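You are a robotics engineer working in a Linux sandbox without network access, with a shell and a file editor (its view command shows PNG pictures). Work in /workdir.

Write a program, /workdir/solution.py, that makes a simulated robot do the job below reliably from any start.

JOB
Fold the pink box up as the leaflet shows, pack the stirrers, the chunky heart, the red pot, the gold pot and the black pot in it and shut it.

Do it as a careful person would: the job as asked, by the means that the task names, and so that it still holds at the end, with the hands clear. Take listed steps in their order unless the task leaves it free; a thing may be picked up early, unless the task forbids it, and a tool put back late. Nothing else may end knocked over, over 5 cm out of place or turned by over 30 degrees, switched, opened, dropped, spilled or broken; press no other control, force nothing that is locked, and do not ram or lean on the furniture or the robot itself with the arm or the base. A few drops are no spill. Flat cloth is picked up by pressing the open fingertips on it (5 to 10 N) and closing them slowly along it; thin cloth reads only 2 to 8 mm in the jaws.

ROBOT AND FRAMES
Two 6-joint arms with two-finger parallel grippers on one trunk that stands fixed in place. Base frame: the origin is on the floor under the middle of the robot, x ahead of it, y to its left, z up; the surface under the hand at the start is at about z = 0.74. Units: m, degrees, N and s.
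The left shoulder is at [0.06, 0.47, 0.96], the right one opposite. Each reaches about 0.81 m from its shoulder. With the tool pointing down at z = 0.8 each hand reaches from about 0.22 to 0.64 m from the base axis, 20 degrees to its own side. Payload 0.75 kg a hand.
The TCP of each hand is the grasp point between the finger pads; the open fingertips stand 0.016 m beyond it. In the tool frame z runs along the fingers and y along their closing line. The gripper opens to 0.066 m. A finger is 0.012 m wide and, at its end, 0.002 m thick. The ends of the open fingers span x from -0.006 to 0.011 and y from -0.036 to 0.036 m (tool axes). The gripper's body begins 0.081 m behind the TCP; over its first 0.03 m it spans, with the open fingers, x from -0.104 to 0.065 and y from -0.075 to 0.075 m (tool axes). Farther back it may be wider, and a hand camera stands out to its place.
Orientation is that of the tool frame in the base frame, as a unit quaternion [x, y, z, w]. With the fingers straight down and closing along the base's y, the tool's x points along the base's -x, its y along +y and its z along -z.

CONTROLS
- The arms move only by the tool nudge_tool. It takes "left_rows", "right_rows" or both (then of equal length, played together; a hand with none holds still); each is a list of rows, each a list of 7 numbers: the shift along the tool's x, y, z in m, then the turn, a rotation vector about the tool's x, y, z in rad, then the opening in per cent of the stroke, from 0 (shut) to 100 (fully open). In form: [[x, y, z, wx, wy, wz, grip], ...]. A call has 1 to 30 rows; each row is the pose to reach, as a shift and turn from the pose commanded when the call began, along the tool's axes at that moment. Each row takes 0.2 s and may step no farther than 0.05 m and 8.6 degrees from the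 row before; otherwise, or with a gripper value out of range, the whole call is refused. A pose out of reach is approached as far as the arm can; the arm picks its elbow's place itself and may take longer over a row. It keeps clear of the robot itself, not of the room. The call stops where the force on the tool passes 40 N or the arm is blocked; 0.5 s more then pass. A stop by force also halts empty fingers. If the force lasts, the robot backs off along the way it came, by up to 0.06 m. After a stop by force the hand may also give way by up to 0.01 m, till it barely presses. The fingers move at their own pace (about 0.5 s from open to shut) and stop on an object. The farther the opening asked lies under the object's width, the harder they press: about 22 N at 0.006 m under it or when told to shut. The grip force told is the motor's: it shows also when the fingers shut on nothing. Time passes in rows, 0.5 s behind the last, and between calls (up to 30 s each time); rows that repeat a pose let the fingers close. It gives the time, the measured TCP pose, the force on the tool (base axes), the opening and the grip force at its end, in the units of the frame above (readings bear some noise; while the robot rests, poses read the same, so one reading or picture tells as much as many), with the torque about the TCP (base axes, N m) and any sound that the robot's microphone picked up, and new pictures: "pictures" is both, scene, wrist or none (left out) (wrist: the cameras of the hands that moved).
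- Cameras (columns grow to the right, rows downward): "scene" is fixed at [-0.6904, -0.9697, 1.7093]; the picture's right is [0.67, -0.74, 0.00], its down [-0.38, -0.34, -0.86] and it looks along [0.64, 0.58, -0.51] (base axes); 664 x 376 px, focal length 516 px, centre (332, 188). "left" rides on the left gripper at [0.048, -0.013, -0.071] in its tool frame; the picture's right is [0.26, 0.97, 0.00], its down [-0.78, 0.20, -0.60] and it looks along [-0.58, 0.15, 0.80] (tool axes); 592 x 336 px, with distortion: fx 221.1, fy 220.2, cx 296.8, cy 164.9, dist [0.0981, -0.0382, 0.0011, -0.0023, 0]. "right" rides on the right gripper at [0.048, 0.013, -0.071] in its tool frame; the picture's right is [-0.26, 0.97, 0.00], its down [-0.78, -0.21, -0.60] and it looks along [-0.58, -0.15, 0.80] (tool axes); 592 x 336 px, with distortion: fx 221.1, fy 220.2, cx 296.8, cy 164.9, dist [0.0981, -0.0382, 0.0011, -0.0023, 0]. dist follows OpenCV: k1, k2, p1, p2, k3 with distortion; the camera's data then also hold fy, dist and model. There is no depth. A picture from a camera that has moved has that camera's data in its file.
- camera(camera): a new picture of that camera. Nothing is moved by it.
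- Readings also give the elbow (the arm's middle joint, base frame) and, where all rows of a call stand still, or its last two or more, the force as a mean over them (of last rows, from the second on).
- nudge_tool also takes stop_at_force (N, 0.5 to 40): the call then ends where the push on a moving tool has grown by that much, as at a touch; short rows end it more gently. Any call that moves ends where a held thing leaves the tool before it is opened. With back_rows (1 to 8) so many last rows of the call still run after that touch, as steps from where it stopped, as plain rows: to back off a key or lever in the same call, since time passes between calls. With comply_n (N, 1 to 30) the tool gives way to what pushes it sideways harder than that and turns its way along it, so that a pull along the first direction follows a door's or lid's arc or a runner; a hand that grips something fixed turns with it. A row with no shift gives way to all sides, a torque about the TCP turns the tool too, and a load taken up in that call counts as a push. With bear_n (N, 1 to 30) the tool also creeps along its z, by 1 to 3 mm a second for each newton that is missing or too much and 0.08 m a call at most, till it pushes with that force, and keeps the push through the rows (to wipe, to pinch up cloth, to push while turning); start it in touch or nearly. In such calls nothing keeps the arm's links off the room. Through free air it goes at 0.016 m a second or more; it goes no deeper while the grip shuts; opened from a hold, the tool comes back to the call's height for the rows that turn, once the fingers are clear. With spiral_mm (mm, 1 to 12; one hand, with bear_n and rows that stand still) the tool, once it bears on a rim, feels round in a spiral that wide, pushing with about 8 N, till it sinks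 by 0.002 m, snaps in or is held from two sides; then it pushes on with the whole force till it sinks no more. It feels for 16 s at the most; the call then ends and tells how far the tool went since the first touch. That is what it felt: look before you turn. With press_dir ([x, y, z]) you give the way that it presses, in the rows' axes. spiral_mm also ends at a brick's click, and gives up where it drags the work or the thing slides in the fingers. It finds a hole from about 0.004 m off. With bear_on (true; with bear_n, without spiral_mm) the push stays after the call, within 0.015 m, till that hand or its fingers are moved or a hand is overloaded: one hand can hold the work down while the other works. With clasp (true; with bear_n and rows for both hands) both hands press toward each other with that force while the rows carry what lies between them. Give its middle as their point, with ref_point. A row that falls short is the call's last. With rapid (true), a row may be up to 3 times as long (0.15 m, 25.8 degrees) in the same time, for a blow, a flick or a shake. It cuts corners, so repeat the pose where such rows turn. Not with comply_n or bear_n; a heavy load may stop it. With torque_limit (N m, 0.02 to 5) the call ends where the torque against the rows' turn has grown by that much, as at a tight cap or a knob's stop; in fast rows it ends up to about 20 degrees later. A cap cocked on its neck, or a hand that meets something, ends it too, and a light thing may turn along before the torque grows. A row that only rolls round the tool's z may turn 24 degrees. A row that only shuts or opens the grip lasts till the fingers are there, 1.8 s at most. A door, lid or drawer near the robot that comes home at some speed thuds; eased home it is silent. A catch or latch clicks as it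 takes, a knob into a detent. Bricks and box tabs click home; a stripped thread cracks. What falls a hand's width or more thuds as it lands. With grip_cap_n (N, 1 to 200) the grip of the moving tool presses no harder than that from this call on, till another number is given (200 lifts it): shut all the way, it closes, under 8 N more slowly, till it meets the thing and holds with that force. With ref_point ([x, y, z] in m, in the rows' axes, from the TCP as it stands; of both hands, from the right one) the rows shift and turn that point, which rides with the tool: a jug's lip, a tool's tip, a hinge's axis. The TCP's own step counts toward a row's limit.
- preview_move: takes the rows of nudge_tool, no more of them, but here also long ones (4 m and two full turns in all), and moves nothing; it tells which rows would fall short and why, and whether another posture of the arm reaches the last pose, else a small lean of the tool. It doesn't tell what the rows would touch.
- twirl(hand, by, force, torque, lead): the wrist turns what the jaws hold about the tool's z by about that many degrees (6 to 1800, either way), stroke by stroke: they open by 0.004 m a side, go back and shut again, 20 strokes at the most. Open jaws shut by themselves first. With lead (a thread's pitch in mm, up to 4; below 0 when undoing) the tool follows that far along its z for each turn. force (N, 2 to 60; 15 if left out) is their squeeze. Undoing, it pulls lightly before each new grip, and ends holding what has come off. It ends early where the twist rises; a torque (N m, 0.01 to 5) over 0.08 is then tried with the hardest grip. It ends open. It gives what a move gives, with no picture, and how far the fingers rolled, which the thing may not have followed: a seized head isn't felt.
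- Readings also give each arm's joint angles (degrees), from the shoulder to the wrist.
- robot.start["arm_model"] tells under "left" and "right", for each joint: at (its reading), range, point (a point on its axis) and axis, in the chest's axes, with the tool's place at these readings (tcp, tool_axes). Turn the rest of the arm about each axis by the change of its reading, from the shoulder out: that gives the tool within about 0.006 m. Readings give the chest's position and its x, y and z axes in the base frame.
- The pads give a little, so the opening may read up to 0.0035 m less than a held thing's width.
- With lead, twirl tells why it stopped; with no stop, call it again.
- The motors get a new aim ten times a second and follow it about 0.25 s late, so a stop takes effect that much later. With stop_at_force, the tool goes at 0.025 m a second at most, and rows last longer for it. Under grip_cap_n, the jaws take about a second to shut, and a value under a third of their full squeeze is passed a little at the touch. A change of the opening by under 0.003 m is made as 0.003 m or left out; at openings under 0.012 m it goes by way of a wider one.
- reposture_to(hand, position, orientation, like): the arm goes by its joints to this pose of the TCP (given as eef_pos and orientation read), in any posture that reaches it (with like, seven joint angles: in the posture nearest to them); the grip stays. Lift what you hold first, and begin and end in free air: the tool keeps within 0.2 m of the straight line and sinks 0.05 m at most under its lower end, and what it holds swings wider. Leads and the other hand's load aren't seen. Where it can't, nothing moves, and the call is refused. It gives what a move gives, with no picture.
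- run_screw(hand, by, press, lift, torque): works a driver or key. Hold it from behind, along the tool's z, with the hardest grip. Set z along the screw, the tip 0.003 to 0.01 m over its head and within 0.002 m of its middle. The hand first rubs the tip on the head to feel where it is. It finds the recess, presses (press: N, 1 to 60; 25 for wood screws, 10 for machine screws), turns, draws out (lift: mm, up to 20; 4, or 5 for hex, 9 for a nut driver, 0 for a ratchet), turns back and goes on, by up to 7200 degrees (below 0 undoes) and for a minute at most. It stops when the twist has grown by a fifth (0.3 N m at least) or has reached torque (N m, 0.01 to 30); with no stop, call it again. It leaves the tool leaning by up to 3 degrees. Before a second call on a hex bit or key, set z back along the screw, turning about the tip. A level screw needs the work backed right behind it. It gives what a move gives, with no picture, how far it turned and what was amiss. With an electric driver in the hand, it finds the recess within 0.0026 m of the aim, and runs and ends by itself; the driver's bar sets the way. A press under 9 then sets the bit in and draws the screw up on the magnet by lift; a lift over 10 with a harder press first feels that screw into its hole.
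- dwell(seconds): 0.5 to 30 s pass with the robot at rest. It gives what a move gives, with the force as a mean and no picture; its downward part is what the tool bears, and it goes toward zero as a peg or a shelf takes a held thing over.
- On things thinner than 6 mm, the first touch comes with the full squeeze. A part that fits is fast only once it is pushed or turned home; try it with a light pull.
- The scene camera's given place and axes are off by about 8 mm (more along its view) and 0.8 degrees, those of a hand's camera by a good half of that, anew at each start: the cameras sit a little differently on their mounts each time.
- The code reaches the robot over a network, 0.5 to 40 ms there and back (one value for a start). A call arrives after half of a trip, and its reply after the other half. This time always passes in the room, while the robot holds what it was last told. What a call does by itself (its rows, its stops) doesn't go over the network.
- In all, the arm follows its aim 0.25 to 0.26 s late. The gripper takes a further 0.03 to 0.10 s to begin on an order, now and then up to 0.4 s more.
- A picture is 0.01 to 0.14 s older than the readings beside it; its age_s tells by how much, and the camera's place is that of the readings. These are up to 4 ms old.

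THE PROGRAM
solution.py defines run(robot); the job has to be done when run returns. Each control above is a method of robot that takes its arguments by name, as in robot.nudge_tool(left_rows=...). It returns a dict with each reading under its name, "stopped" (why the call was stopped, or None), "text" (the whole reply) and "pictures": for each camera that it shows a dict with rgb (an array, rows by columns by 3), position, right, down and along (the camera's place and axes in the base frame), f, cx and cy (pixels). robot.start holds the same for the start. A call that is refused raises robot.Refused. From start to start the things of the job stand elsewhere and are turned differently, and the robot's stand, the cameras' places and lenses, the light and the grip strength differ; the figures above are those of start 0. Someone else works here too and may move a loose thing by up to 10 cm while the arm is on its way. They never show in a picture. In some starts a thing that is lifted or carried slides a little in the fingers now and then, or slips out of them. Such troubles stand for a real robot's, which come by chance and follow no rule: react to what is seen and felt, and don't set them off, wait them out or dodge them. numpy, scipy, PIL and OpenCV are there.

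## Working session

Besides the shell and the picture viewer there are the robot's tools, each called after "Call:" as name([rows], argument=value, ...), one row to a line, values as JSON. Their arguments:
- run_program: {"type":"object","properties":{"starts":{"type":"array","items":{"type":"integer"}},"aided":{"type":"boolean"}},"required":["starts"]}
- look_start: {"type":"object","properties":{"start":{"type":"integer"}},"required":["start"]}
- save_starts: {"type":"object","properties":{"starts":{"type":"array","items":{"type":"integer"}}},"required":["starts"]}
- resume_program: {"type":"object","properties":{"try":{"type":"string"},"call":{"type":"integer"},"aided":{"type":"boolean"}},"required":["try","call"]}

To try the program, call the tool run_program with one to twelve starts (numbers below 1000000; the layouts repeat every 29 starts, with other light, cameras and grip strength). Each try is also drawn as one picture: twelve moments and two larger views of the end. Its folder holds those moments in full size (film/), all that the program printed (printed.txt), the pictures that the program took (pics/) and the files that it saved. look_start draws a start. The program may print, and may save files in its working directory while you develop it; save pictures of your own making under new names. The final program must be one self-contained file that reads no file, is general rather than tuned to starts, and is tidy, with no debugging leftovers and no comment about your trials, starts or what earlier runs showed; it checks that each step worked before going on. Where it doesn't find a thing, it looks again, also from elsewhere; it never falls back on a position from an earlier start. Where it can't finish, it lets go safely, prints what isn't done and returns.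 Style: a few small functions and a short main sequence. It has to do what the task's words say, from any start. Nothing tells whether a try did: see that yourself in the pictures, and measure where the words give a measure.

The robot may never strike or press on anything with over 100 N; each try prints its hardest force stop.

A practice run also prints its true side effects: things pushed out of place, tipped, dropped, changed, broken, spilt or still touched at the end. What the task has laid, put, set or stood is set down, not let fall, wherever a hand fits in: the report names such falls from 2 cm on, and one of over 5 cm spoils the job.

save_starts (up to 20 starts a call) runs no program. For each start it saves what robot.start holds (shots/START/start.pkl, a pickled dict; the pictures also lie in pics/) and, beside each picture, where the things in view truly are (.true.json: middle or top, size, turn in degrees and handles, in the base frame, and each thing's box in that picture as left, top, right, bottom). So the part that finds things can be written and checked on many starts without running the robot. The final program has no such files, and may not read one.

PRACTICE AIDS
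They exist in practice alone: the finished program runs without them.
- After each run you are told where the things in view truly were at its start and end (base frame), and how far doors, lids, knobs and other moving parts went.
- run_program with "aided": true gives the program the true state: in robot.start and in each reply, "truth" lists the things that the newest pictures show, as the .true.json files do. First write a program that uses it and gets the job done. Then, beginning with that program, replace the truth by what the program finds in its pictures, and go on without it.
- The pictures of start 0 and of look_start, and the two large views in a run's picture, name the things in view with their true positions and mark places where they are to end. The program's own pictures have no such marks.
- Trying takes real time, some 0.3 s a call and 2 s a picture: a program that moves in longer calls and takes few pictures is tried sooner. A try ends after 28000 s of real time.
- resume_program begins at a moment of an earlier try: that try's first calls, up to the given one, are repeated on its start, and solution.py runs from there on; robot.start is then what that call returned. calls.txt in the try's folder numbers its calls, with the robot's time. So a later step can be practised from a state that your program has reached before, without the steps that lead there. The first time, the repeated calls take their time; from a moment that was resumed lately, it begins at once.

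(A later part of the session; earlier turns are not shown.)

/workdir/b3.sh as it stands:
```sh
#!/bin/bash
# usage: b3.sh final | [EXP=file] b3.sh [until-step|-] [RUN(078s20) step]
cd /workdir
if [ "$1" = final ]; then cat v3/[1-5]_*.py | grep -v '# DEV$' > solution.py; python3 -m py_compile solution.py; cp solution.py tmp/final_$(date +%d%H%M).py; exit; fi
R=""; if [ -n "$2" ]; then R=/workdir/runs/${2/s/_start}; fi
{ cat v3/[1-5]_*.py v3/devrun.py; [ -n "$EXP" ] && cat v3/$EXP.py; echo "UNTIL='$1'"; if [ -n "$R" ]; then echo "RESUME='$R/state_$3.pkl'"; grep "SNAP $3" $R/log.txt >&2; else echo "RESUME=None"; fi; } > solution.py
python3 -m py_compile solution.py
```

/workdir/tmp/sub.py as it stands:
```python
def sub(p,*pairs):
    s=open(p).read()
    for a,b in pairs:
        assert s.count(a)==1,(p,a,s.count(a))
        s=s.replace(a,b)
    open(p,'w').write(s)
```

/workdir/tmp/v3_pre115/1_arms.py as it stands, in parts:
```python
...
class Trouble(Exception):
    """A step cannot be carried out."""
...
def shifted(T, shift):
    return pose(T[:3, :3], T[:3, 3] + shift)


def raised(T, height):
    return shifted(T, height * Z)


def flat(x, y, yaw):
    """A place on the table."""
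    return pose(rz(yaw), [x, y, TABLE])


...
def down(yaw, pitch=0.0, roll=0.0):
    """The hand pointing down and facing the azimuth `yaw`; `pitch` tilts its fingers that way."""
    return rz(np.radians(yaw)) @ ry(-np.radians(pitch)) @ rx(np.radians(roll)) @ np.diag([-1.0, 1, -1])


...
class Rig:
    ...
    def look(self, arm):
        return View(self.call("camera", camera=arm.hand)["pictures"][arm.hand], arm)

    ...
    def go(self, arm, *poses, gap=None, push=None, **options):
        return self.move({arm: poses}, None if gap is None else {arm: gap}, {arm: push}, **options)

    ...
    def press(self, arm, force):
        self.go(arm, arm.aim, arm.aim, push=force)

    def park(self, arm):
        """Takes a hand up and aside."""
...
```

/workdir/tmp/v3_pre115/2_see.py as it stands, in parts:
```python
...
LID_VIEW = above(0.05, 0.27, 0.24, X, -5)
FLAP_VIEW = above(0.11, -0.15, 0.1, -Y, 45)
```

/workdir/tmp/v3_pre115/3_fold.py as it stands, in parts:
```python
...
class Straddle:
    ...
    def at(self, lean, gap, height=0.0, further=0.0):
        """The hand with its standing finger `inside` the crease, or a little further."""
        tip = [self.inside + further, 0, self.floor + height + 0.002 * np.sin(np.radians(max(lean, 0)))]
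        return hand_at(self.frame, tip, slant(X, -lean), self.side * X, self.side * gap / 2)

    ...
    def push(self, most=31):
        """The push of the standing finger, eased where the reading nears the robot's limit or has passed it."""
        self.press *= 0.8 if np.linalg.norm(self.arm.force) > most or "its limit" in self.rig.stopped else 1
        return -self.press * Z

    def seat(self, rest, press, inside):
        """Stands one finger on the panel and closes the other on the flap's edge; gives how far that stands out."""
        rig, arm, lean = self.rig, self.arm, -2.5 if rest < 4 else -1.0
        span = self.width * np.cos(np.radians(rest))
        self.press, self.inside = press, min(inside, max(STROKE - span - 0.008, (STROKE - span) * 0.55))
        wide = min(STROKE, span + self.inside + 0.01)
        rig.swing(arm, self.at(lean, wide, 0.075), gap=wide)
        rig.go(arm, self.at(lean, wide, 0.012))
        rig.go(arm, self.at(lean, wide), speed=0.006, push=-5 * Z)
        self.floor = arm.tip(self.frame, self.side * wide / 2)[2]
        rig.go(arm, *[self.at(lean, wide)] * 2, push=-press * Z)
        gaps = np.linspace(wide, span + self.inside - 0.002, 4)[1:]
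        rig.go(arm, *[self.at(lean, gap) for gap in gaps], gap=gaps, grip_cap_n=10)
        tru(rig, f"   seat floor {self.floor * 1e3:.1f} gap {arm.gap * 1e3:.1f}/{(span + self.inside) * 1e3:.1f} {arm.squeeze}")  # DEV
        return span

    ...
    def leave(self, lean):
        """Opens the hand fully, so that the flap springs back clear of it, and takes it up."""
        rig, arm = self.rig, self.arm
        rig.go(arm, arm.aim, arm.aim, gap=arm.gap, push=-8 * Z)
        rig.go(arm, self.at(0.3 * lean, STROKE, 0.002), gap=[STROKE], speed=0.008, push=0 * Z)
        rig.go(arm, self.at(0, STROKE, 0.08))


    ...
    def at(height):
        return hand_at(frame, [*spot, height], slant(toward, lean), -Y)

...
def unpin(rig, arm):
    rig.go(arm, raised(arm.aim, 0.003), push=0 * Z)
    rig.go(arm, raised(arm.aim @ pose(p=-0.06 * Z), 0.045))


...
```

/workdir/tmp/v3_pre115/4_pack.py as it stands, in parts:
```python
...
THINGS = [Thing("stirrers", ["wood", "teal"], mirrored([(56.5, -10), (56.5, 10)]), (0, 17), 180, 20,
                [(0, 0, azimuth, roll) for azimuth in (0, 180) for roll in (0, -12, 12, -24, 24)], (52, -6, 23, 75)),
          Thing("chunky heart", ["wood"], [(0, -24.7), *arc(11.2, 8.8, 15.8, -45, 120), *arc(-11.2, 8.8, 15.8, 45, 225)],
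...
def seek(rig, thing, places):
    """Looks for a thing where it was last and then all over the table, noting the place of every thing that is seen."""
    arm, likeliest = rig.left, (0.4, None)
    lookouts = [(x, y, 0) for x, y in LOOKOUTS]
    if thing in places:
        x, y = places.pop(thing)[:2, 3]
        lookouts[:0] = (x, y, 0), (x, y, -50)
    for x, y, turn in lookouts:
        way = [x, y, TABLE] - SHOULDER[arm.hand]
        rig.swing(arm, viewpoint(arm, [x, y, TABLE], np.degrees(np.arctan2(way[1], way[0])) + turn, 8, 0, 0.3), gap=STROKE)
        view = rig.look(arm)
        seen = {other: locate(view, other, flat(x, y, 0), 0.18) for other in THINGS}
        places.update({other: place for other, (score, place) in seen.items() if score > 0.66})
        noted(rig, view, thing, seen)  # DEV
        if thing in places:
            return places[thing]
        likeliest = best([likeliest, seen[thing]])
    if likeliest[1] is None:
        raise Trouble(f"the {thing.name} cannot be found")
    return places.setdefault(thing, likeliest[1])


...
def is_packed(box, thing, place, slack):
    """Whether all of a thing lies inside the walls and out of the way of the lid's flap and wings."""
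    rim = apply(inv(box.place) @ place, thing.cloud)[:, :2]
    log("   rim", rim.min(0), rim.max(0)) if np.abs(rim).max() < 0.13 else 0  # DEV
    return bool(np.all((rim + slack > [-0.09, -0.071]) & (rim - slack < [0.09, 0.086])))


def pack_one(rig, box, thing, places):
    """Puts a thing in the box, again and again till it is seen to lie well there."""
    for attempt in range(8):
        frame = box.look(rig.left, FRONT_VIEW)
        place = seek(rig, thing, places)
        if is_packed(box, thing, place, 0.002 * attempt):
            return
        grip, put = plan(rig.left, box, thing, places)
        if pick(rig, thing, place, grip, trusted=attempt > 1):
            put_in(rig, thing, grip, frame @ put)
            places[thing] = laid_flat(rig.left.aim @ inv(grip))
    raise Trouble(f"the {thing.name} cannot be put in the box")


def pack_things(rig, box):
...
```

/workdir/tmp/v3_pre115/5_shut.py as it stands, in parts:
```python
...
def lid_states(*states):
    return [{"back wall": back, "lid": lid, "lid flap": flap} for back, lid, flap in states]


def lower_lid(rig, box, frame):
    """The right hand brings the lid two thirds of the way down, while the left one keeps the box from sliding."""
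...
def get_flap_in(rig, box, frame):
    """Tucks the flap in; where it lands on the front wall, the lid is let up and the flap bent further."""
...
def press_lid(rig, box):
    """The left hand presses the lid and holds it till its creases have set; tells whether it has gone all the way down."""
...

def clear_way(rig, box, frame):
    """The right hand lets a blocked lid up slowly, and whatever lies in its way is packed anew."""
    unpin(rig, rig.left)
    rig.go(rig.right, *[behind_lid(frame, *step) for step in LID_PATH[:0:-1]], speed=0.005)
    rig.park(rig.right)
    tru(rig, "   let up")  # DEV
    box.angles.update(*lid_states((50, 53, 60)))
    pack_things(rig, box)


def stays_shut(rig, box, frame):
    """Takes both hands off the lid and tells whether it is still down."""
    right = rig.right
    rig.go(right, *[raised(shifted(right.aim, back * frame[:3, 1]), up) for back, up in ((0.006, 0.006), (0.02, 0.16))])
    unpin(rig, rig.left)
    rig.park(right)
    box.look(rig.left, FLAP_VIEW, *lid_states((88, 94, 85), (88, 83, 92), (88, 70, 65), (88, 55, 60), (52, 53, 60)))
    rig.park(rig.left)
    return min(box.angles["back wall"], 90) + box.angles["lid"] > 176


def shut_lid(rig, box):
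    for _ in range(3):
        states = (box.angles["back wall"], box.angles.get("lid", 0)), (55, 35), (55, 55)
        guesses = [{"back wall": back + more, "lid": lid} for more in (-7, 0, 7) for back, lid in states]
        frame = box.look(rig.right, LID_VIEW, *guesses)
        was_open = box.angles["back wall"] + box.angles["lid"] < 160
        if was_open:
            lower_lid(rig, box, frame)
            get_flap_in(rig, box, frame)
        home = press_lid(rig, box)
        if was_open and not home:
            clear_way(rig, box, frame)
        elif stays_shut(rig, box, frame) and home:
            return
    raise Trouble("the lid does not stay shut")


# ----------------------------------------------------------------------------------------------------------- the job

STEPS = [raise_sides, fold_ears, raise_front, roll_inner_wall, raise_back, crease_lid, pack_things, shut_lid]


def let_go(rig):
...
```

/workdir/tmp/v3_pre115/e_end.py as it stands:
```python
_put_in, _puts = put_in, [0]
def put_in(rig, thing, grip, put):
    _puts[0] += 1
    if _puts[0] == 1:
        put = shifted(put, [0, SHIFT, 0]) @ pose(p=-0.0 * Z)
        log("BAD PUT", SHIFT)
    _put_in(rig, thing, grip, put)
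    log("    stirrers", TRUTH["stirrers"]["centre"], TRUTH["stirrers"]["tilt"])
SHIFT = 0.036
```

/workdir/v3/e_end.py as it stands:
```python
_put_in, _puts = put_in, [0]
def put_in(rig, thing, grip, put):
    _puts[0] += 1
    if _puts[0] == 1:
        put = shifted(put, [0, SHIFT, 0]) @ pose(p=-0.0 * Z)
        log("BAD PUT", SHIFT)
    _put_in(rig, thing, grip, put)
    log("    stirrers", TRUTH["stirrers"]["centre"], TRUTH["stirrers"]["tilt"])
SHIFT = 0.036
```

```bash
cd /workdir && cat v3/dev.py | head -70; grep -h "rim\|   put " runs/111_start*/log.txt | awk '/put/{print $5,$6,$7,$8}' | tr -d '[]' | awk '{print $NF}' | sort -n | tr '\n' ' '; echo; sed -n '/SNAP pack_things/,$p' runs/114_start47/log.txt | head -60
```

```text
import json,glob,sys,os,time,pickle
from PIL import Image
def load(names):
    for f in names.split(): exec(compile(open(f'/workdir/v3/{f}.py').read(),f,'exec'),globals())
load('1_arms 2_see 3_fold 4_pack 5_shut')
np.set_printoptions(precision=4,suppress=True,linewidth=200)
log=print
def shots(run): return pickle.load(open(glob.glob(f'/workdir/runs/{run}_start*/shots.pkl')[0],'rb'))
def angles_of(s): return {k:v['now'] for k,v in s['truth'].items() if 'now' in v}
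log=print; tru=note=noted=lambda *a,**k:None
class FakeArm:
    def __init__(s,shot):
        tool,s.gap=shot['tools'][shot['hand']=='right']; s.mount=inv(tool)@shot['cam']; s.error=np.zeros(15); s.q=None; s.balance=shot.get("balance",np.ones(3))
def view_of(s):
    v=View(s['pic'],None if s['hand']=='scene' else FakeArm(s)); v.camera=lambda: s['cam']; return v
def draw(v,T,angles,fit=None,k=1.5):
    Ts=frames(angles); o,p,al,ac=visible_edges(Ts,T[:3,3],1/v.pic['f']); P=placed(Ts[o],p); ok=v.shows(T,P)
    im=cv2.resize(v.pic['rgb'],None,fx=k,fy=k,interpolation=cv2.INTER_CUBIC)
    for a in v.pixels(T,P[ok]): cv2.circle(im,tuple(((a+.5)*k-.5).round().astype(int)),1,(0,0,255),-1)
    if fit:
        for a,c in zip(fit.match.found,fit.close): cv2.circle(im,tuple(((a+.5)*k-.5).round().astype(int)),1,(0,255,0) if c else (255,255,0),-1)
    return im[::-1,::-1] if v.arm else im
def save(ims,cols=2):
    h,w=max(i.shape[0] for i in ims),max(i.shape[1] for i in ims); M=np.zeros((h*((len(ims)+cols-1)//cols),w*min(cols,len(ims)),3),np.uint8)
    for i,im in enumerate(ims): M[h*(i//cols):h*(i//cols)+im.shape[0],w*(i%cols):w*(i%cols)+im.shape[1]]=im
    Image.fromarray(M).save('/workdir/tmp/m.png')
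def truth(s):
    allt={}
    for c in ['scene','left','right']:
        for t in json.load(open(f'/workdir/shots/{s}/pics/000_{c}.true.json'))['things']: allt[t['name']]=t
    return allt
def truebox(s):
    t=truth(s); b=t['pink box']
    a=np.array(t['pink box right side']['centre'])-np.array(t['pink box left side']['centre']) if 'pink box left side' in t and 'pink box right side' in t else None
    return flat(*b['centre'][:2],np.arctan2(a[1],a[0]) if a is not None else np.radians(b['yaw']))
def start(s): return pickle.load(open(f'/workdir/shots/{s}/start.pkl','rb'))
def planar(T): return np.array([T[0, 3], T[1, 3], np.arctan2(T[1, 0], T[0, 0]) % (2 * np.pi)])
def err(A,B): return ((planar(A)-planar(B))*[1e3,1e3,57.3]).round().astype(int)
def balls(hand,T,gap=0.0):
    b=[(0.004,s*(gap/2+0.002+0.2*d),0.016-d,0.005+0.22*d) for s in(-1,1) for d in np.arange(0,0.09,0.015)]
    b+=[(0,y,-0.1,0.022) for y in np.linspace(-0.055,0.055,6)]+[(x,y,-0.1,0.024) for x in(-0.04,-0.08) for y in (-0.012,0.012)]+[(0.05,0,-0.085,0.025)]
    b+=[(0,0,z,0.035) for z in(-0.13,-0.16,-0.2)]
    b=np.array(b); P=np.c_[apply(T,b[:,:3]),b[:,3]]
    q=ik(hand,T)
    if q is None: return None
    e=SHOULDER[hand]+rz(SIGN[hand]*q[0])@ry(q[1]+UPPER_LEAN)[:,2]*UPPER; w=T[:3,3]-HAND*T[:3,2]
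    return np.r_[P,[[*(w+(e-w)*t),0.035] for t in np.linspace(0,1,10)]]
def clear(TL,TR,gl=0.0,gr=0.0):
    a,b=balls('left',TL,gl),balls('right',TR,gr)
    if a is None or b is None: return np.nan
    return round(1e3*(np.linalg.norm(a[:,None,:3]-b[None,:,:3],axis=2)-a[:,None,3]-b[None,:,3]).min())
def Q(hand,T):
    q=ik(hand,T); return None if q is None else np.degrees(q).round()
def hist(run): return pickle.load(open(glob.glob(f'/workdir/runs/{run}_start*/hist.pkl')[0],'rb'))
def state(run,name):
    sys.modules['<run_path>']=sys.modules['__main__']
    return pickle.load(open(glob.glob(f'/workdir/runs/{run}_start*/state_{name}.pkl')[0],'rb'))
def trace(run,name,a,b,hand,names=(),off=0):
    n,rig,box,_=state(run,name); arm=rig.arms[hand=='right']
    for k,c,r in hist(run):
        if a<=k<=b and hand+'_orientation' in r:
            arm.note(r); t={x['name'].replace('pink box ',''):x for x in r.get('truth') or []}; B=t.get('pink box')
            print(k,c[:5],(arm.tip(box.place,off*arm.gap/2)*1e3).round(1),round(arm.gap*1e3,1),arm.squeeze,arm.force,B and (round(B['centre'][0]*1e3),round(B['centre'][1]*1e3),B['yaw'],B['tilt']),[round(t[x]['now']) for x in names if x in t])
def hist(run):
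    run=str(run); return pickle.load(open(glob.glob(f'/workdir/runs/{run.replace("s","_start") if "s" in run else run+"_start*"}/hist.pkl')[0],'rb'))
def rdir(run): return glob.glob(f'/workdir/runs/{run.replace("s","_start") if "s" in run else run+"_start*"}')[0]
def shots(run): return pickle.load(open(rdir(run)+'/shots.pkl','rb'))
def state(run,name):
    sys.modules['<run_path>']=sys.modules['__main__']
    return pickle.load(open(rdir(run)+f'/state_{name}.pkl','rb'))
2.6 2.6 2.9 3. 3. 3. 3. 3. 3. 3.1 3.3 3.4 3.4 3.5 3.5 3.6 3.6 3.7 3.7 3.8 3.9 4.1 4.1 4.2 4.3 4.4 4.4 4.4 4.5 4.5 4.6 4.6 4.7 4.7 4.8 4.8 5.1 5.1 5.2 5.3 5.3 5.4 5.5 5.5 5.6 5.7 6.2 7.2 7.8 8.8 
== SNAP pack_things 651
[653] #0 stir 0.27 [219  14] (([ -64, -266]), 0)
[655] #1 stir 0.24 [715  90] (([ 432, -190]), 0)
[657] #2 stir 0.71 [286 279] (([ 3, -1]), 0)
[659] #3l 0.84 [373 -71 180] [-2 -7 -1] 
[661] #4 stir 0.81 [287 278] (([ 4, -2]), 0)
[663] #5 stir 0.71 [287 275] (([ 4, -5]), 0)
[665] #6 stir 0.19 [288 239] (([-3, 14]), 0)
[668] #7l 0.84 [372 -71 180] [-3 -7 -1] 
[670] #8 stir 0.75 [294 221] (([ 3, -4]), 0)
[672] #9 stir 0.72 [294 220] (([ 3, -5]), 0)
[674] #10 stir 0.71 [294 219] (([ 3, -6]), 0)
[676]    gripped 0.0189  
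BAD PUT 0.036
[681]    put 0.0189 [-4.5  7.6 20.7]  
    stirrers [0.319, -0.037, 0.776] 27
[685] #11l 0.84 [373 -70 180] [-2 -6 -1] 
[687] #12 stir 0.56 [326 -53] (([  7, -16]), 27)
[689] #13 stir 0.45 [309 -61] (([-10, -24]), 27)
[691] #14 stir 0.28 [219 -10] (([-100,   27]), 27)
[693] #15 stir 0.24 [715  90] (([396, 127]), 27)
[695] #16 stir 0.19 [354 204] (([ 35, 241]), 27)
[697] #17 stir 0.35 [319 -74] (([  0, -37]), 27)
[699] #18 stir 0.20 [442 -50] (([123, -13]), 27)
[701] #19 stir 0.20 [529 255] (([210, 292]), 27)
[703] #20 stir 0.25 [218 195] (([-101,  232]), 27)
[705] #21 stir 0.64 [319 -53] (([  0, -16]), 27)
[707] #22 stir 0.20 [715 417] (([396, 454]), 27)
[709] #23 stir 0.32 [211 594] (([-108,  631]), 27)
   rim [ 0.0256 -0.0729] [0.0831 0.0401]
[711] #24l 0.85 [373 -72 180] [-2 -8 -1] 
[713] #25 chun 0.91 [379 241] (([ 3, -2]), 0)
[715] #26 chun 0.95 [381 238] (([ 5, -5]), 0)
[717] #27 chun 0.78 [380 237] (([ 4, -6]), 0)
[719]    gripped 0.0467  
[723]    put 0.0467 [-10.5  15.2   6. ]  
    stirrers [0.319, -0.037, 0.776] 27
[727] #28l 0.84 [373 -70 180] [-2 -6 -1] 
[729] #29 chun 0.88 [ 414 -111] (([-2, -8]), 0)
   rim [-0.0697  0.0152] [-0.0163  0.066 ]
[731] #30l 0.84 [373 -69 180] [-2 -5 -1] 
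[733] #31 red  0.90 [319 137] (([ 1, -3]), 0)
[735] #32 red  0.93 [320 134] (([ 2, -6]), 0)
[737] #33 red  0.96 [320 135] (([ 2, -5]), 0)
[739]    gripped 0.0334  
[743]    put 0.0334 [ 2.1 -3.3  3.8]  
    stirrers [0.319, -0.037, 0.776] 27
[747] #34l 0.83 [372 -70 180] [-3 -6 -1] 
[749] #35 red  0.91 [ 360 -123] (([-2, -7]), 0)
   rim [-0.0052  0.0363] [0.0294 0.0709]
[751] #36l 0.84 [372 -70 180] [-3 -6 -1] 
[753] #37 gold 0.87 [583 217] (([  3, -10]), 0)
[755] #38 gold 0.93 [583 217] (([  3, -10]), 0)
[757] #39 gold 0.95 [583 218] (([ 3, -9]), 0)
[759]    gripped 0.0334  
[763]    put 0.0334 [ 0.9 -1.4  2.9]  
    stirrers [0.319, -0.037, 0.776] 27
[767] #40l 0.84 [373 -70 180] [-2 -6 -1] 
[769] #41 gold 0.83 [415 -31] (([ 0, -8]), 0)
   rim [-0.0597 -0.0557] [-0.0251 -0.0211]
```

```bash
cd /workdir && cat tmp/sub.py && python3 - <<'E'
import sys; sys.path.insert(0,'tmp')
from sub import sub
sub('v3/4_pack.py',
 ('(52, -6, 23, 75)','(52, 4, 23, 75)'),
 ('''    """Looks for a thing where it was last and then all over the table, noting the place of every thing that is seen."""
''','''    """Looks for a thing where it was last and then all over the table, noting the place of every thing that is seen.

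    Gives its likeliest place and whether it was seen clearly, as it is where it lies flat."""
'''),
 ('''            return places[thing]
''','''            return places[thing], True
'''),
 ('return places.setdefault(thing, likeliest[1])','return places.setdefault(thing, likeliest[1]), False'),
 ('''        place = seek(rig, thing, places)
        if is_packed(box, thing, place, 0.002 * attempt):
''','''        place, clearly = seek(rig, thing, places)
        if (clearly or attempt > 3) and is_packed(box, thing, place, 0.002 * (attempt - 1)):
'''))
s=open('v3/5_shut.py').read()
a=s.index('def clear_way'); b=s.index('# ----------------------------------------------------------------------------------------------------------- the job')
s=s[:a]+'''def stays_shut(rig, box, frame):
    """Takes the hands off the lid, the one behind it last, and tells whether it is still down."""
    left, right = rig.arms
    unpin(rig, left)
    rig.go(right, *[raised(shifted(right.aim, back * frame[:3, 1]), up) for back, up in ((0.006, 0.006), (0.02, 0.16))])
    rig.park(right)
    box.look(left, FLAP_VIEW, *lid_states((88, 94, 85), (88, 83, 92), (88, 70, 65), (88, 55, 60), (52, 53, 60)))
    rig.park(left)
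    return min(box.angles["back wall"], 90) + box.angles["lid"] > 176


def stands_open(box):
    return box.angles["back wall"] + box.angles["lid"] < 160


def shut_lid(rig, box):
    """Shuts the lid; if it springs open again, whatever lies in its way is packed anew."""
    for _ in range(3):
        states = (box.angles["back wall"], box.angles.get("lid", 0)), (55, 35), (55, 55)
        guesses = [{"back wall": back + more, "lid": lid} for more in (-7, 0, 7) for back, lid in states]
        frame = box.look(rig.right, LID_VIEW, *guesses)
        if stands_open(box):
            lower_lid(rig, box, frame)
            get_flap_in(rig, box, frame)
        home = press_lid(rig, box)
        if stays_shut(rig, box, frame) and home:
            return
        if stands_open(box):
            pack_things(rig, box)
    raise Trouble("the lid does not stay all the way down")


'''+s[b:]
open('v3/5_shut.py','w').write(s)
sub('v3/3_fold.py',
 ('''        rig.go(arm, *[self.at(lean, gap) for gap in gaps], gap=gaps, grip_cap_n=10)''','''        rig.go(arm, *[self.at(lean, gap) for gap in gaps], gap=gaps, push=self.push(33), grip_cap_n=10)'''),
 ('''        """Opens the hand fully, so that the flap springs back clear of it, and takes it up."""
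        rig, arm = self.rig, self.arm
        rig.go(arm, arm.aim, arm.aim, gap=arm.gap, push=-8 * Z)
''','''        """Eases the push, opens the hand fully, so that the flap springs back clear of it, and takes it up."""
        rig, arm = self.rig, self.arm
        rig.press(arm, -11 * Z)
        rig.go(arm, arm.aim, gap=arm.gap, push=-5 * Z)
'''))
E
sed -i 's/SHIFT = 0.036/SHIFT = 0.046/' v3/e_end.py
EXP=e_end ./b3.sh - 111s47 pack_things
```

```text
def sub(p,*pairs):
    s=open(p).read()
    for a,b in pairs:
        assert s.count(a)==1,(p,a,s.count(a))
        s=s.replace(a,b)
    open(p,'w').write(s)== SNAP pack_things 649
```

Call:
resume_program(try="111_start47", call=649, aided=true)

```text
start 47: the program ran to its end; ended at 1657 s after 192 calls; force stops 0; side effects: stirrers was let fall 3 cm into its place; picture: runs/115_start47/film.png
truly, at the start (base frame, m): pink box middle [0.412, -0.142, 0.741], turned -169.0 degrees; pink box inside top [0.412, -0.144, 0.743], turned -169.0 degrees; chunky heart middle [0.376, 0.243, 0.749], turned -104.0 degrees; red pot middle [0.318, 0.14, 0.755], turned -164.0 degrees; gold pot middle [0.58, 0.227, 0.755], turned 98.0 degrees; black pot middle [0.396, 0.155, 0.755], turned -22.0 degrees; pink box front wall middle [0.391, -0.032, 0.741], turned to -0.0 degrees (shut 90.0, open 0.0); pink box right front ear middle [0.271, -0.054, 0.741], turned to -0.0 degrees (shut 90.0, open 0.0); pink box right side middle [0.292, -0.165, 0.741], turned to 0.0 degrees (shut 90.0, open 0.0); pink box wall top middle [0.386, -0.003, 0.741], turned to -0.0 degrees (shut 90.0, open 0.0); pink box inner wall middle [0.381, 0.024, 0.741], turned to -0.0 degrees (shut 90.0, open 0.0); pink box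 back wall middle [0.432, -0.253, 0.741], turned to -0.0 degrees (shut 90.0, open 0.0); pink box right back ear middle [0.312, -0.274, 0.741], turned to 0.0 degrees (shut 90.0, open 0.0); pink box left front ear middle [0.511, -0.009, 0.741], turned to -0.0 degrees (shut 90.0, open 0.0); pink box left side middle [0.532, -0.12, 0.741], turned to 0.0 degrees (shut 90.0, open 0.0); pink box left back ear middle [0.552, -0.23, 0.741], turned to 0.0 degrees (shut 90.0, open 0.0)
truly, at the end (base frame, m): pink box back wall middle [0.377, -0.149, 0.767], turned to 87.7 degrees (shut 90.0, open 0.0); pink box lid middle [0.376, -0.068, 0.789], turned to 94.6 degrees (shut 90.0, open 0.0); pink box wall top middle [0.374, 0.022, 0.793], turned to 90.5 degrees (shut 90.0, open 0.0); pink box right lid wing middle [0.285, -0.067, 0.769], turned to 93.9 degrees (shut 90.0, open 0.0); pink box right side middle [0.279, -0.063, 0.767], turned to 89.7 degrees (shut 90.0, open 0.0); pink box front wall middle [0.374, 0.026, 0.767], turned to 89.4 degrees (shut 90.0, open 0.0); pink box inner wall middle [0.374, 0.018, 0.767], turned to 88.7 degrees (shut 90.0, open 0.0); pink box left side middle [0.472, -0.06, 0.767], turned to 89.7 degrees (shut 90.0, open 0.0)
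truly, parts that move: pink box front wall turns from 90 (shut) to 0 (open) degrees: -0 at the start, -0 to 89.5 on the way, 89.4 at the end; pink box right front ear turns from 90 (shut) to 0 (open) degrees: -0 at the start, -0 to 89.6 on the way, 89.6 at the end; pink box right side turns from 90 (shut) to 0 (open) degrees: 0 at the start, 0 to 89.7 on the way, 89.7 at the end; pink box wall top turns from 90 (shut) to 0 (open) degrees: -0 at the start, -0 to 93.3 on the way, 90.5 at the end; pink box inner wall turns from 90 (shut) to 0 (open) degrees: -0 at the start, -0 to 88.7 on the way, 88.7 at the end; pink box back wall turns from 90 (shut) to 0 (open) degrees: -0 at the start, -0 to 90.5 on the way, 87.7 at the end; pink box right back ear turns from 90 (shut) to 0 (open) degrees: 0 at the start, 0 to 90 on the way, 89.5 at the end; pink box left front ear turns from 90 (shut) to 0 (open) degrees: -0 at the start, -0 to -0 on the way, -0 at the end
ended
```

```bash
cd /workdir && grep -v "stir 0\.[123]" runs/115_start47/log.txt | cut -c1-120 | sed -n '8,40p'; tail -14 runs/115_start47/log.txt; EXP= ./b3.sh - 111s47 shut_lid
```

```text
[672] #9 stir 0.72 [294 219] (([ 3, -6]), 0)
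[674] #10 stir 0.71 [294 219] (([ 3, -6]), 0)
[676]    gripped 0.0189  
BAD PUT 0.046
[681]    put 0.0189 [-6.   9.4 21.3]  
    stirrers [0.319, -0.037, 0.776] 27
[685] #11l 0.84 [373 -70 180] [-2 -6 -1] 
[687] #12 stir 0.59 [326 -57] (([  7, -20]), 27)
[689] #13 stir 0.43 [307 -68] (([-12, -31]), 27)
[705] #21 stir 0.65 [320 -53] (([  1, -16]), 27)
[715]    gripped 0.0175  
[719]    put 0.0175 [-4.6  7.1  4. ]  
    stirrers [0.325, -0.049, 0.751] 0
[723] #26l 0.83 [373 -69 180] [-2 -5 -1] 
[725] #27 stir 0.77 [324 -56] (([-1, -7]), 0)
   rim [ 0.0279 -0.0707] [0.0712 0.044 ]
[727] #28l 0.83 [373 -70 180] [-2 -6 -1] 
[729] #29 chun 0.91 [379 239] (([ 3, -4]), 0)
[731] #30 chun 0.95 [381 237] (([ 5, -6]), 0)
[733] #31 chun 0.79 [380 238] (([ 4, -5]), 0)
[735]    gripped 0.0467  
[739]    put 0.0467 [-10.1  15.5   5. ]  
    stirrers [0.325, -0.049, 0.751] 0
[743] #32l 0.84 [373 -69 180] [-2 -5 -1] 
[745] #33 chun 0.87 [ 415 -109] (([-1, -8]), 0)
   rim [-0.0708  0.0139] [-0.0173  0.0648]
[747] #34l 0.84 [373 -69 180] [-2 -5 -1] 
[749] #35 red  0.90 [319 137] (([ 1, -3]), 0)
[751] #36 red  0.95 [319 135] (([ 1, -5]), 0)
[753] #37 red  0.95 [319 136] (([ 1, -4]), 0)
[755]    gripped 0.0334  
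[759]    put 0.0334 [-9.5 19.2  5.4]  
    stirrers [0.325, -0.049, 0.751] 0
[805] #51 blac 0.86 [367 -71] (([-1, -9]), 0)
   rim [-0.0122 -0.0157] [0.0224 0.0189]
== SNAP shut_lid 806
[808] #52r 0.82 [372 -71 180] [-3 -7 -1] BW:35/35 L:-1/-1
[810] #53l 0.84 [374 -73 180] [-1 -9 -1] 
[821] #54l 0.76 [374 -69 180] [-2 -5 -1] LBE:84/90 BW:90/90 LF:61/59 L:65/65
[824]    flap pushed [ 0.0004 -0.0807  0.0917] LF=84 
[825]    lid down [-0.0035 -0.073   0.0588] BW=87 L=83 LF=101 
[829] #55l 0.74 [374 -68 180] [-2 -5 -1] BW:87/87 LF:95/92 L:85/85
flap tip -0.07417415237647945 0.03232791478576722
[833]    lid pressed [ 0.0019 -0.0659  0.0472] L=95 LF=85 
[839] #56l 0.79 [374 -67 180] [-2 -6 -1] BW:87/88 LF:92/85 L:93/95
== SNAP end 841
real 154 cpu 30== SNAP shut_lid 778
```

Call:
resume_program(try="111_start47", call=778, aided=true)

```text
start 47: the program ran to its end; ended at 1802 s after 111 calls; force stops 0; side effects: none; picture: runs/116_start47/film.png
truly, at the start (base frame, m): pink box middle [0.412, -0.142, 0.741], turned -169.0 degrees; pink box inside top [0.412, -0.144, 0.743], turned -169.0 degrees; chunky heart middle [0.376, 0.243, 0.749], turned -104.0 degrees; red pot middle [0.318, 0.14, 0.755], turned -164.0 degrees; gold pot middle [0.58, 0.227, 0.755], turned 98.0 degrees; black pot middle [0.396, 0.155, 0.755], turned -22.0 degrees; pink box front wall middle [0.391, -0.032, 0.741], turned to -0.0 degrees (shut 90.0, open 0.0); pink box right front ear middle [0.271, -0.054, 0.741], turned to -0.0 degrees (shut 90.0, open 0.0); pink box right side middle [0.292, -0.165, 0.741], turned to 0.0 degrees (shut 90.0, open 0.0); pink box wall top middle [0.386, -0.003, 0.741], turned to -0.0 degrees (shut 90.0, open 0.0); pink box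 inner wall middle [0.381, 0.024, 0.741], turned to -0.0 degrees (shut 90.0, open 0.0); pink box back wall middle [0.432, -0.253, 0.741], turned to -0.0 degrees (shut 90.0, open 0.0); pink box right back ear middle [0.312, -0.274, 0.741], turned to 0.0 degrees (shut 90.0, open 0.0); pink box left front ear middle [0.511, -0.009, 0.741], turned to -0.0 degrees (shut 90.0, open 0.0); pink box left side middle [0.532, -0.12, 0.741], turned to 0.0 degrees (shut 90.0, open 0.0); pink box left back ear middle [0.552, -0.23, 0.741], turned to 0.0 degrees (shut 90.0, open 0.0)
truly, at the end (base frame, m): pink box middle [0.378, -0.067, 0.741], turned -179.0 degrees; pink box back wall middle [0.38, -0.155, 0.767], turned to 87.3 degrees (shut 90.0, open 0.0); pink box lid middle [0.378, -0.074, 0.797], turned to 89.2 degrees (shut 90.0, open 0.0); pink box right lid wing middle [0.288, -0.071, 0.778], turned to 93.7 degrees (shut 90.0, open 0.0); pink box right side middle [0.282, -0.068, 0.767], turned to 89.3 degrees (shut 90.0, open 0.0); pink box wall top middle [0.377, 0.017, 0.792], turned to 90.6 degrees (shut 90.0, open 0.0); pink box front wall middle [0.377, 0.02, 0.767], turned to 89.4 degrees (shut 90.0, open 0.0); pink box lid flap middle [0.377, 0.008, 0.781], turned to 89.7 degrees (shut 90.0, open 0.0); pink box left side middle [0.475, -0.065, 0.767], turned to 89.4 degrees (shut 90.0, open 0.0)
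truly, parts that move: pink box front wall turns from 90 (shut) to 0 (open) degrees: -0 at the start, -0 to 89.5 on the way, 89.4 at the end; pink box right front ear turns from 90 (shut) to 0 (open) degrees: -0 at the start, -0 to 89.6 on the way, 89.6 at the end; pink box right side turns from 90 (shut) to 0 (open) degrees: 0 at the start, 0 to 89.6 on the way, 89.3 at the end; pink box wall top turns from 90 (shut) to 0 (open) degrees: -0 at the start, -0 to 93.3 on the way, 90.6 at the end; pink box inner wall turns from 90 (shut) to 0 (open) degrees: -0 at the start, -0 to 88.3 on the way, 88.3 at the end; pink box back wall turns from 90 (shut) to 0 (open) degrees: -0 at the start, -0 to 90.5 on the way, 87.3 at the end; pink box right back ear turns from 90 (shut) to 0 (open) degrees: 0 at the start, 0 to 90 on the way, 89.4 at the end; pink box left front ear turns from 90 (shut) to 0 (open) degrees: -0 at the start, -0 to -0 on the way, -0 at the end
way down")
<run_path>.Trouble: the lid does not stay all the way down
```

```bash
cd /workdir && cut -c1-150 runs/116_start47/log.txt | head -60
```

```text
== SNAP shut_lid 780
[782] #0r 0.81 [372 -71 180] [-3 -8 -1] BW:35/35 L:-1/-1
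[784] #1l 0.83 [374 -72 180] [-1 -9 -1] 
[795] #2l 0.76 [372 -69 180] [-3 -5 -1] BW:90/90 LF:61/59 L:64/64
[798]    flap pushed [ 0.0011 -0.0805  0.0936] LF=84 
[799]    lid down [-0.0039 -0.0732  0.0584] BW=87 L=83 LF=102 
[803] #3l 0.77 [374 -69 180] [-2 -7 -1] BW:87/87 LF:95/92 L:85/84
flap tip -0.07466348564782754 0.03317021104929316
[807]    lid pressed [-0.0023 -0.0613  0.062 ] L=90 
[813] #4l 0.75 [374 -67 180] [-2 -6 -1] BW:87/87 LF:95/90 L:90/89
[817] #5r 0.77 [371 -69 180] [-5 -8 -1] BW:86/87 L:91/89
[821]    lid pressed [ 0.     -0.0595  0.062 ]  
[827] #6l 0.76 [374 -68 180] [-2 -6 -1] BW:88/87 LF:92/90 L:89/89
[831] #7r 0.78 [373 -70 180] [-3 -8 -1] BW:85/87 L:92/89
[835]    lid pressed [-0.0001 -0.0597  0.0621]  
[841] #8l 0.78 [374 -69 180] [-3 -5 -1] BW:88/87 LF:92/90 L:89/89
RETRY Traceback (most recent call last):
  File "solution.py", line 1734, in carry_out
    step(rig, box)
    ~~~~^^^^^^^^^^
  File "solution.py", line 1712, in shut_lid
    raise Trouble("the lid does not stay all the way down")
<run_path>.Trouble: the lid does not stay all the way down

[849] #9r 0.78 [374 -71 180] [-3 -7 -1] BW:85/87 L:92/89
[853]    lid pressed [ 0.     -0.0598  0.0622]  
[859] #10l 0.77 [375 -70 180] [-2 -6 -1] BW:88/87 LF:92/90 L:89/89
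[863] #11r 0.77 [374 -72 180] [-3 -8 -1] BW:85/87 L:92/89
[867]    lid pressed [-0.0012 -0.0602  0.0621]  
[873] #12l 0.78 [375 -72 180] [-3 -7 -1] BW:88/87 LF:95/90 L:89/89
[877] #13r 0.79 [373 -74 180] [-5 -9 -1] BW:86/87 L:91/89
[881]    lid pressed [-0.0006 -0.0589  0.0621] WT=91 
[887] #14l 0.76 [375 -73 180] [-3 -6 -1] BW:88/87 LF:92/90 L:89/89
Traceback (most recent call last):
  File "solution.py", line 1734, in carry_out
    step(rig, box)
    ~~~~^^^^^^^^^^
  File "solution.py", line 1712, in shut_lid
    raise Trouble("the lid does not stay all the way down")
<run_path>.Trouble: the lid does not stay all the way down

During handling of the above exception, another exception occurred:

Traceback (most recent call last):
  File "solution.py", line 1845, in run
    carry_out(step, rig, box)
    ~~~~~~~~~^^^^^^^^^^^^^^^^
  File "solution.py", line 1738, in carry_out
    step(rig, box)
    ~~~~^^^^^^^^^^
  File "solution.py", line 1712, in shut_lid
    raise Trouble("the lid does not stay all the way down")
<run_path>.Trouble: the lid does not stay all the way down

real 102 cpu 17
```

```bash
cd /workdir && ./b3.sh -
```

```text
(no output)
```

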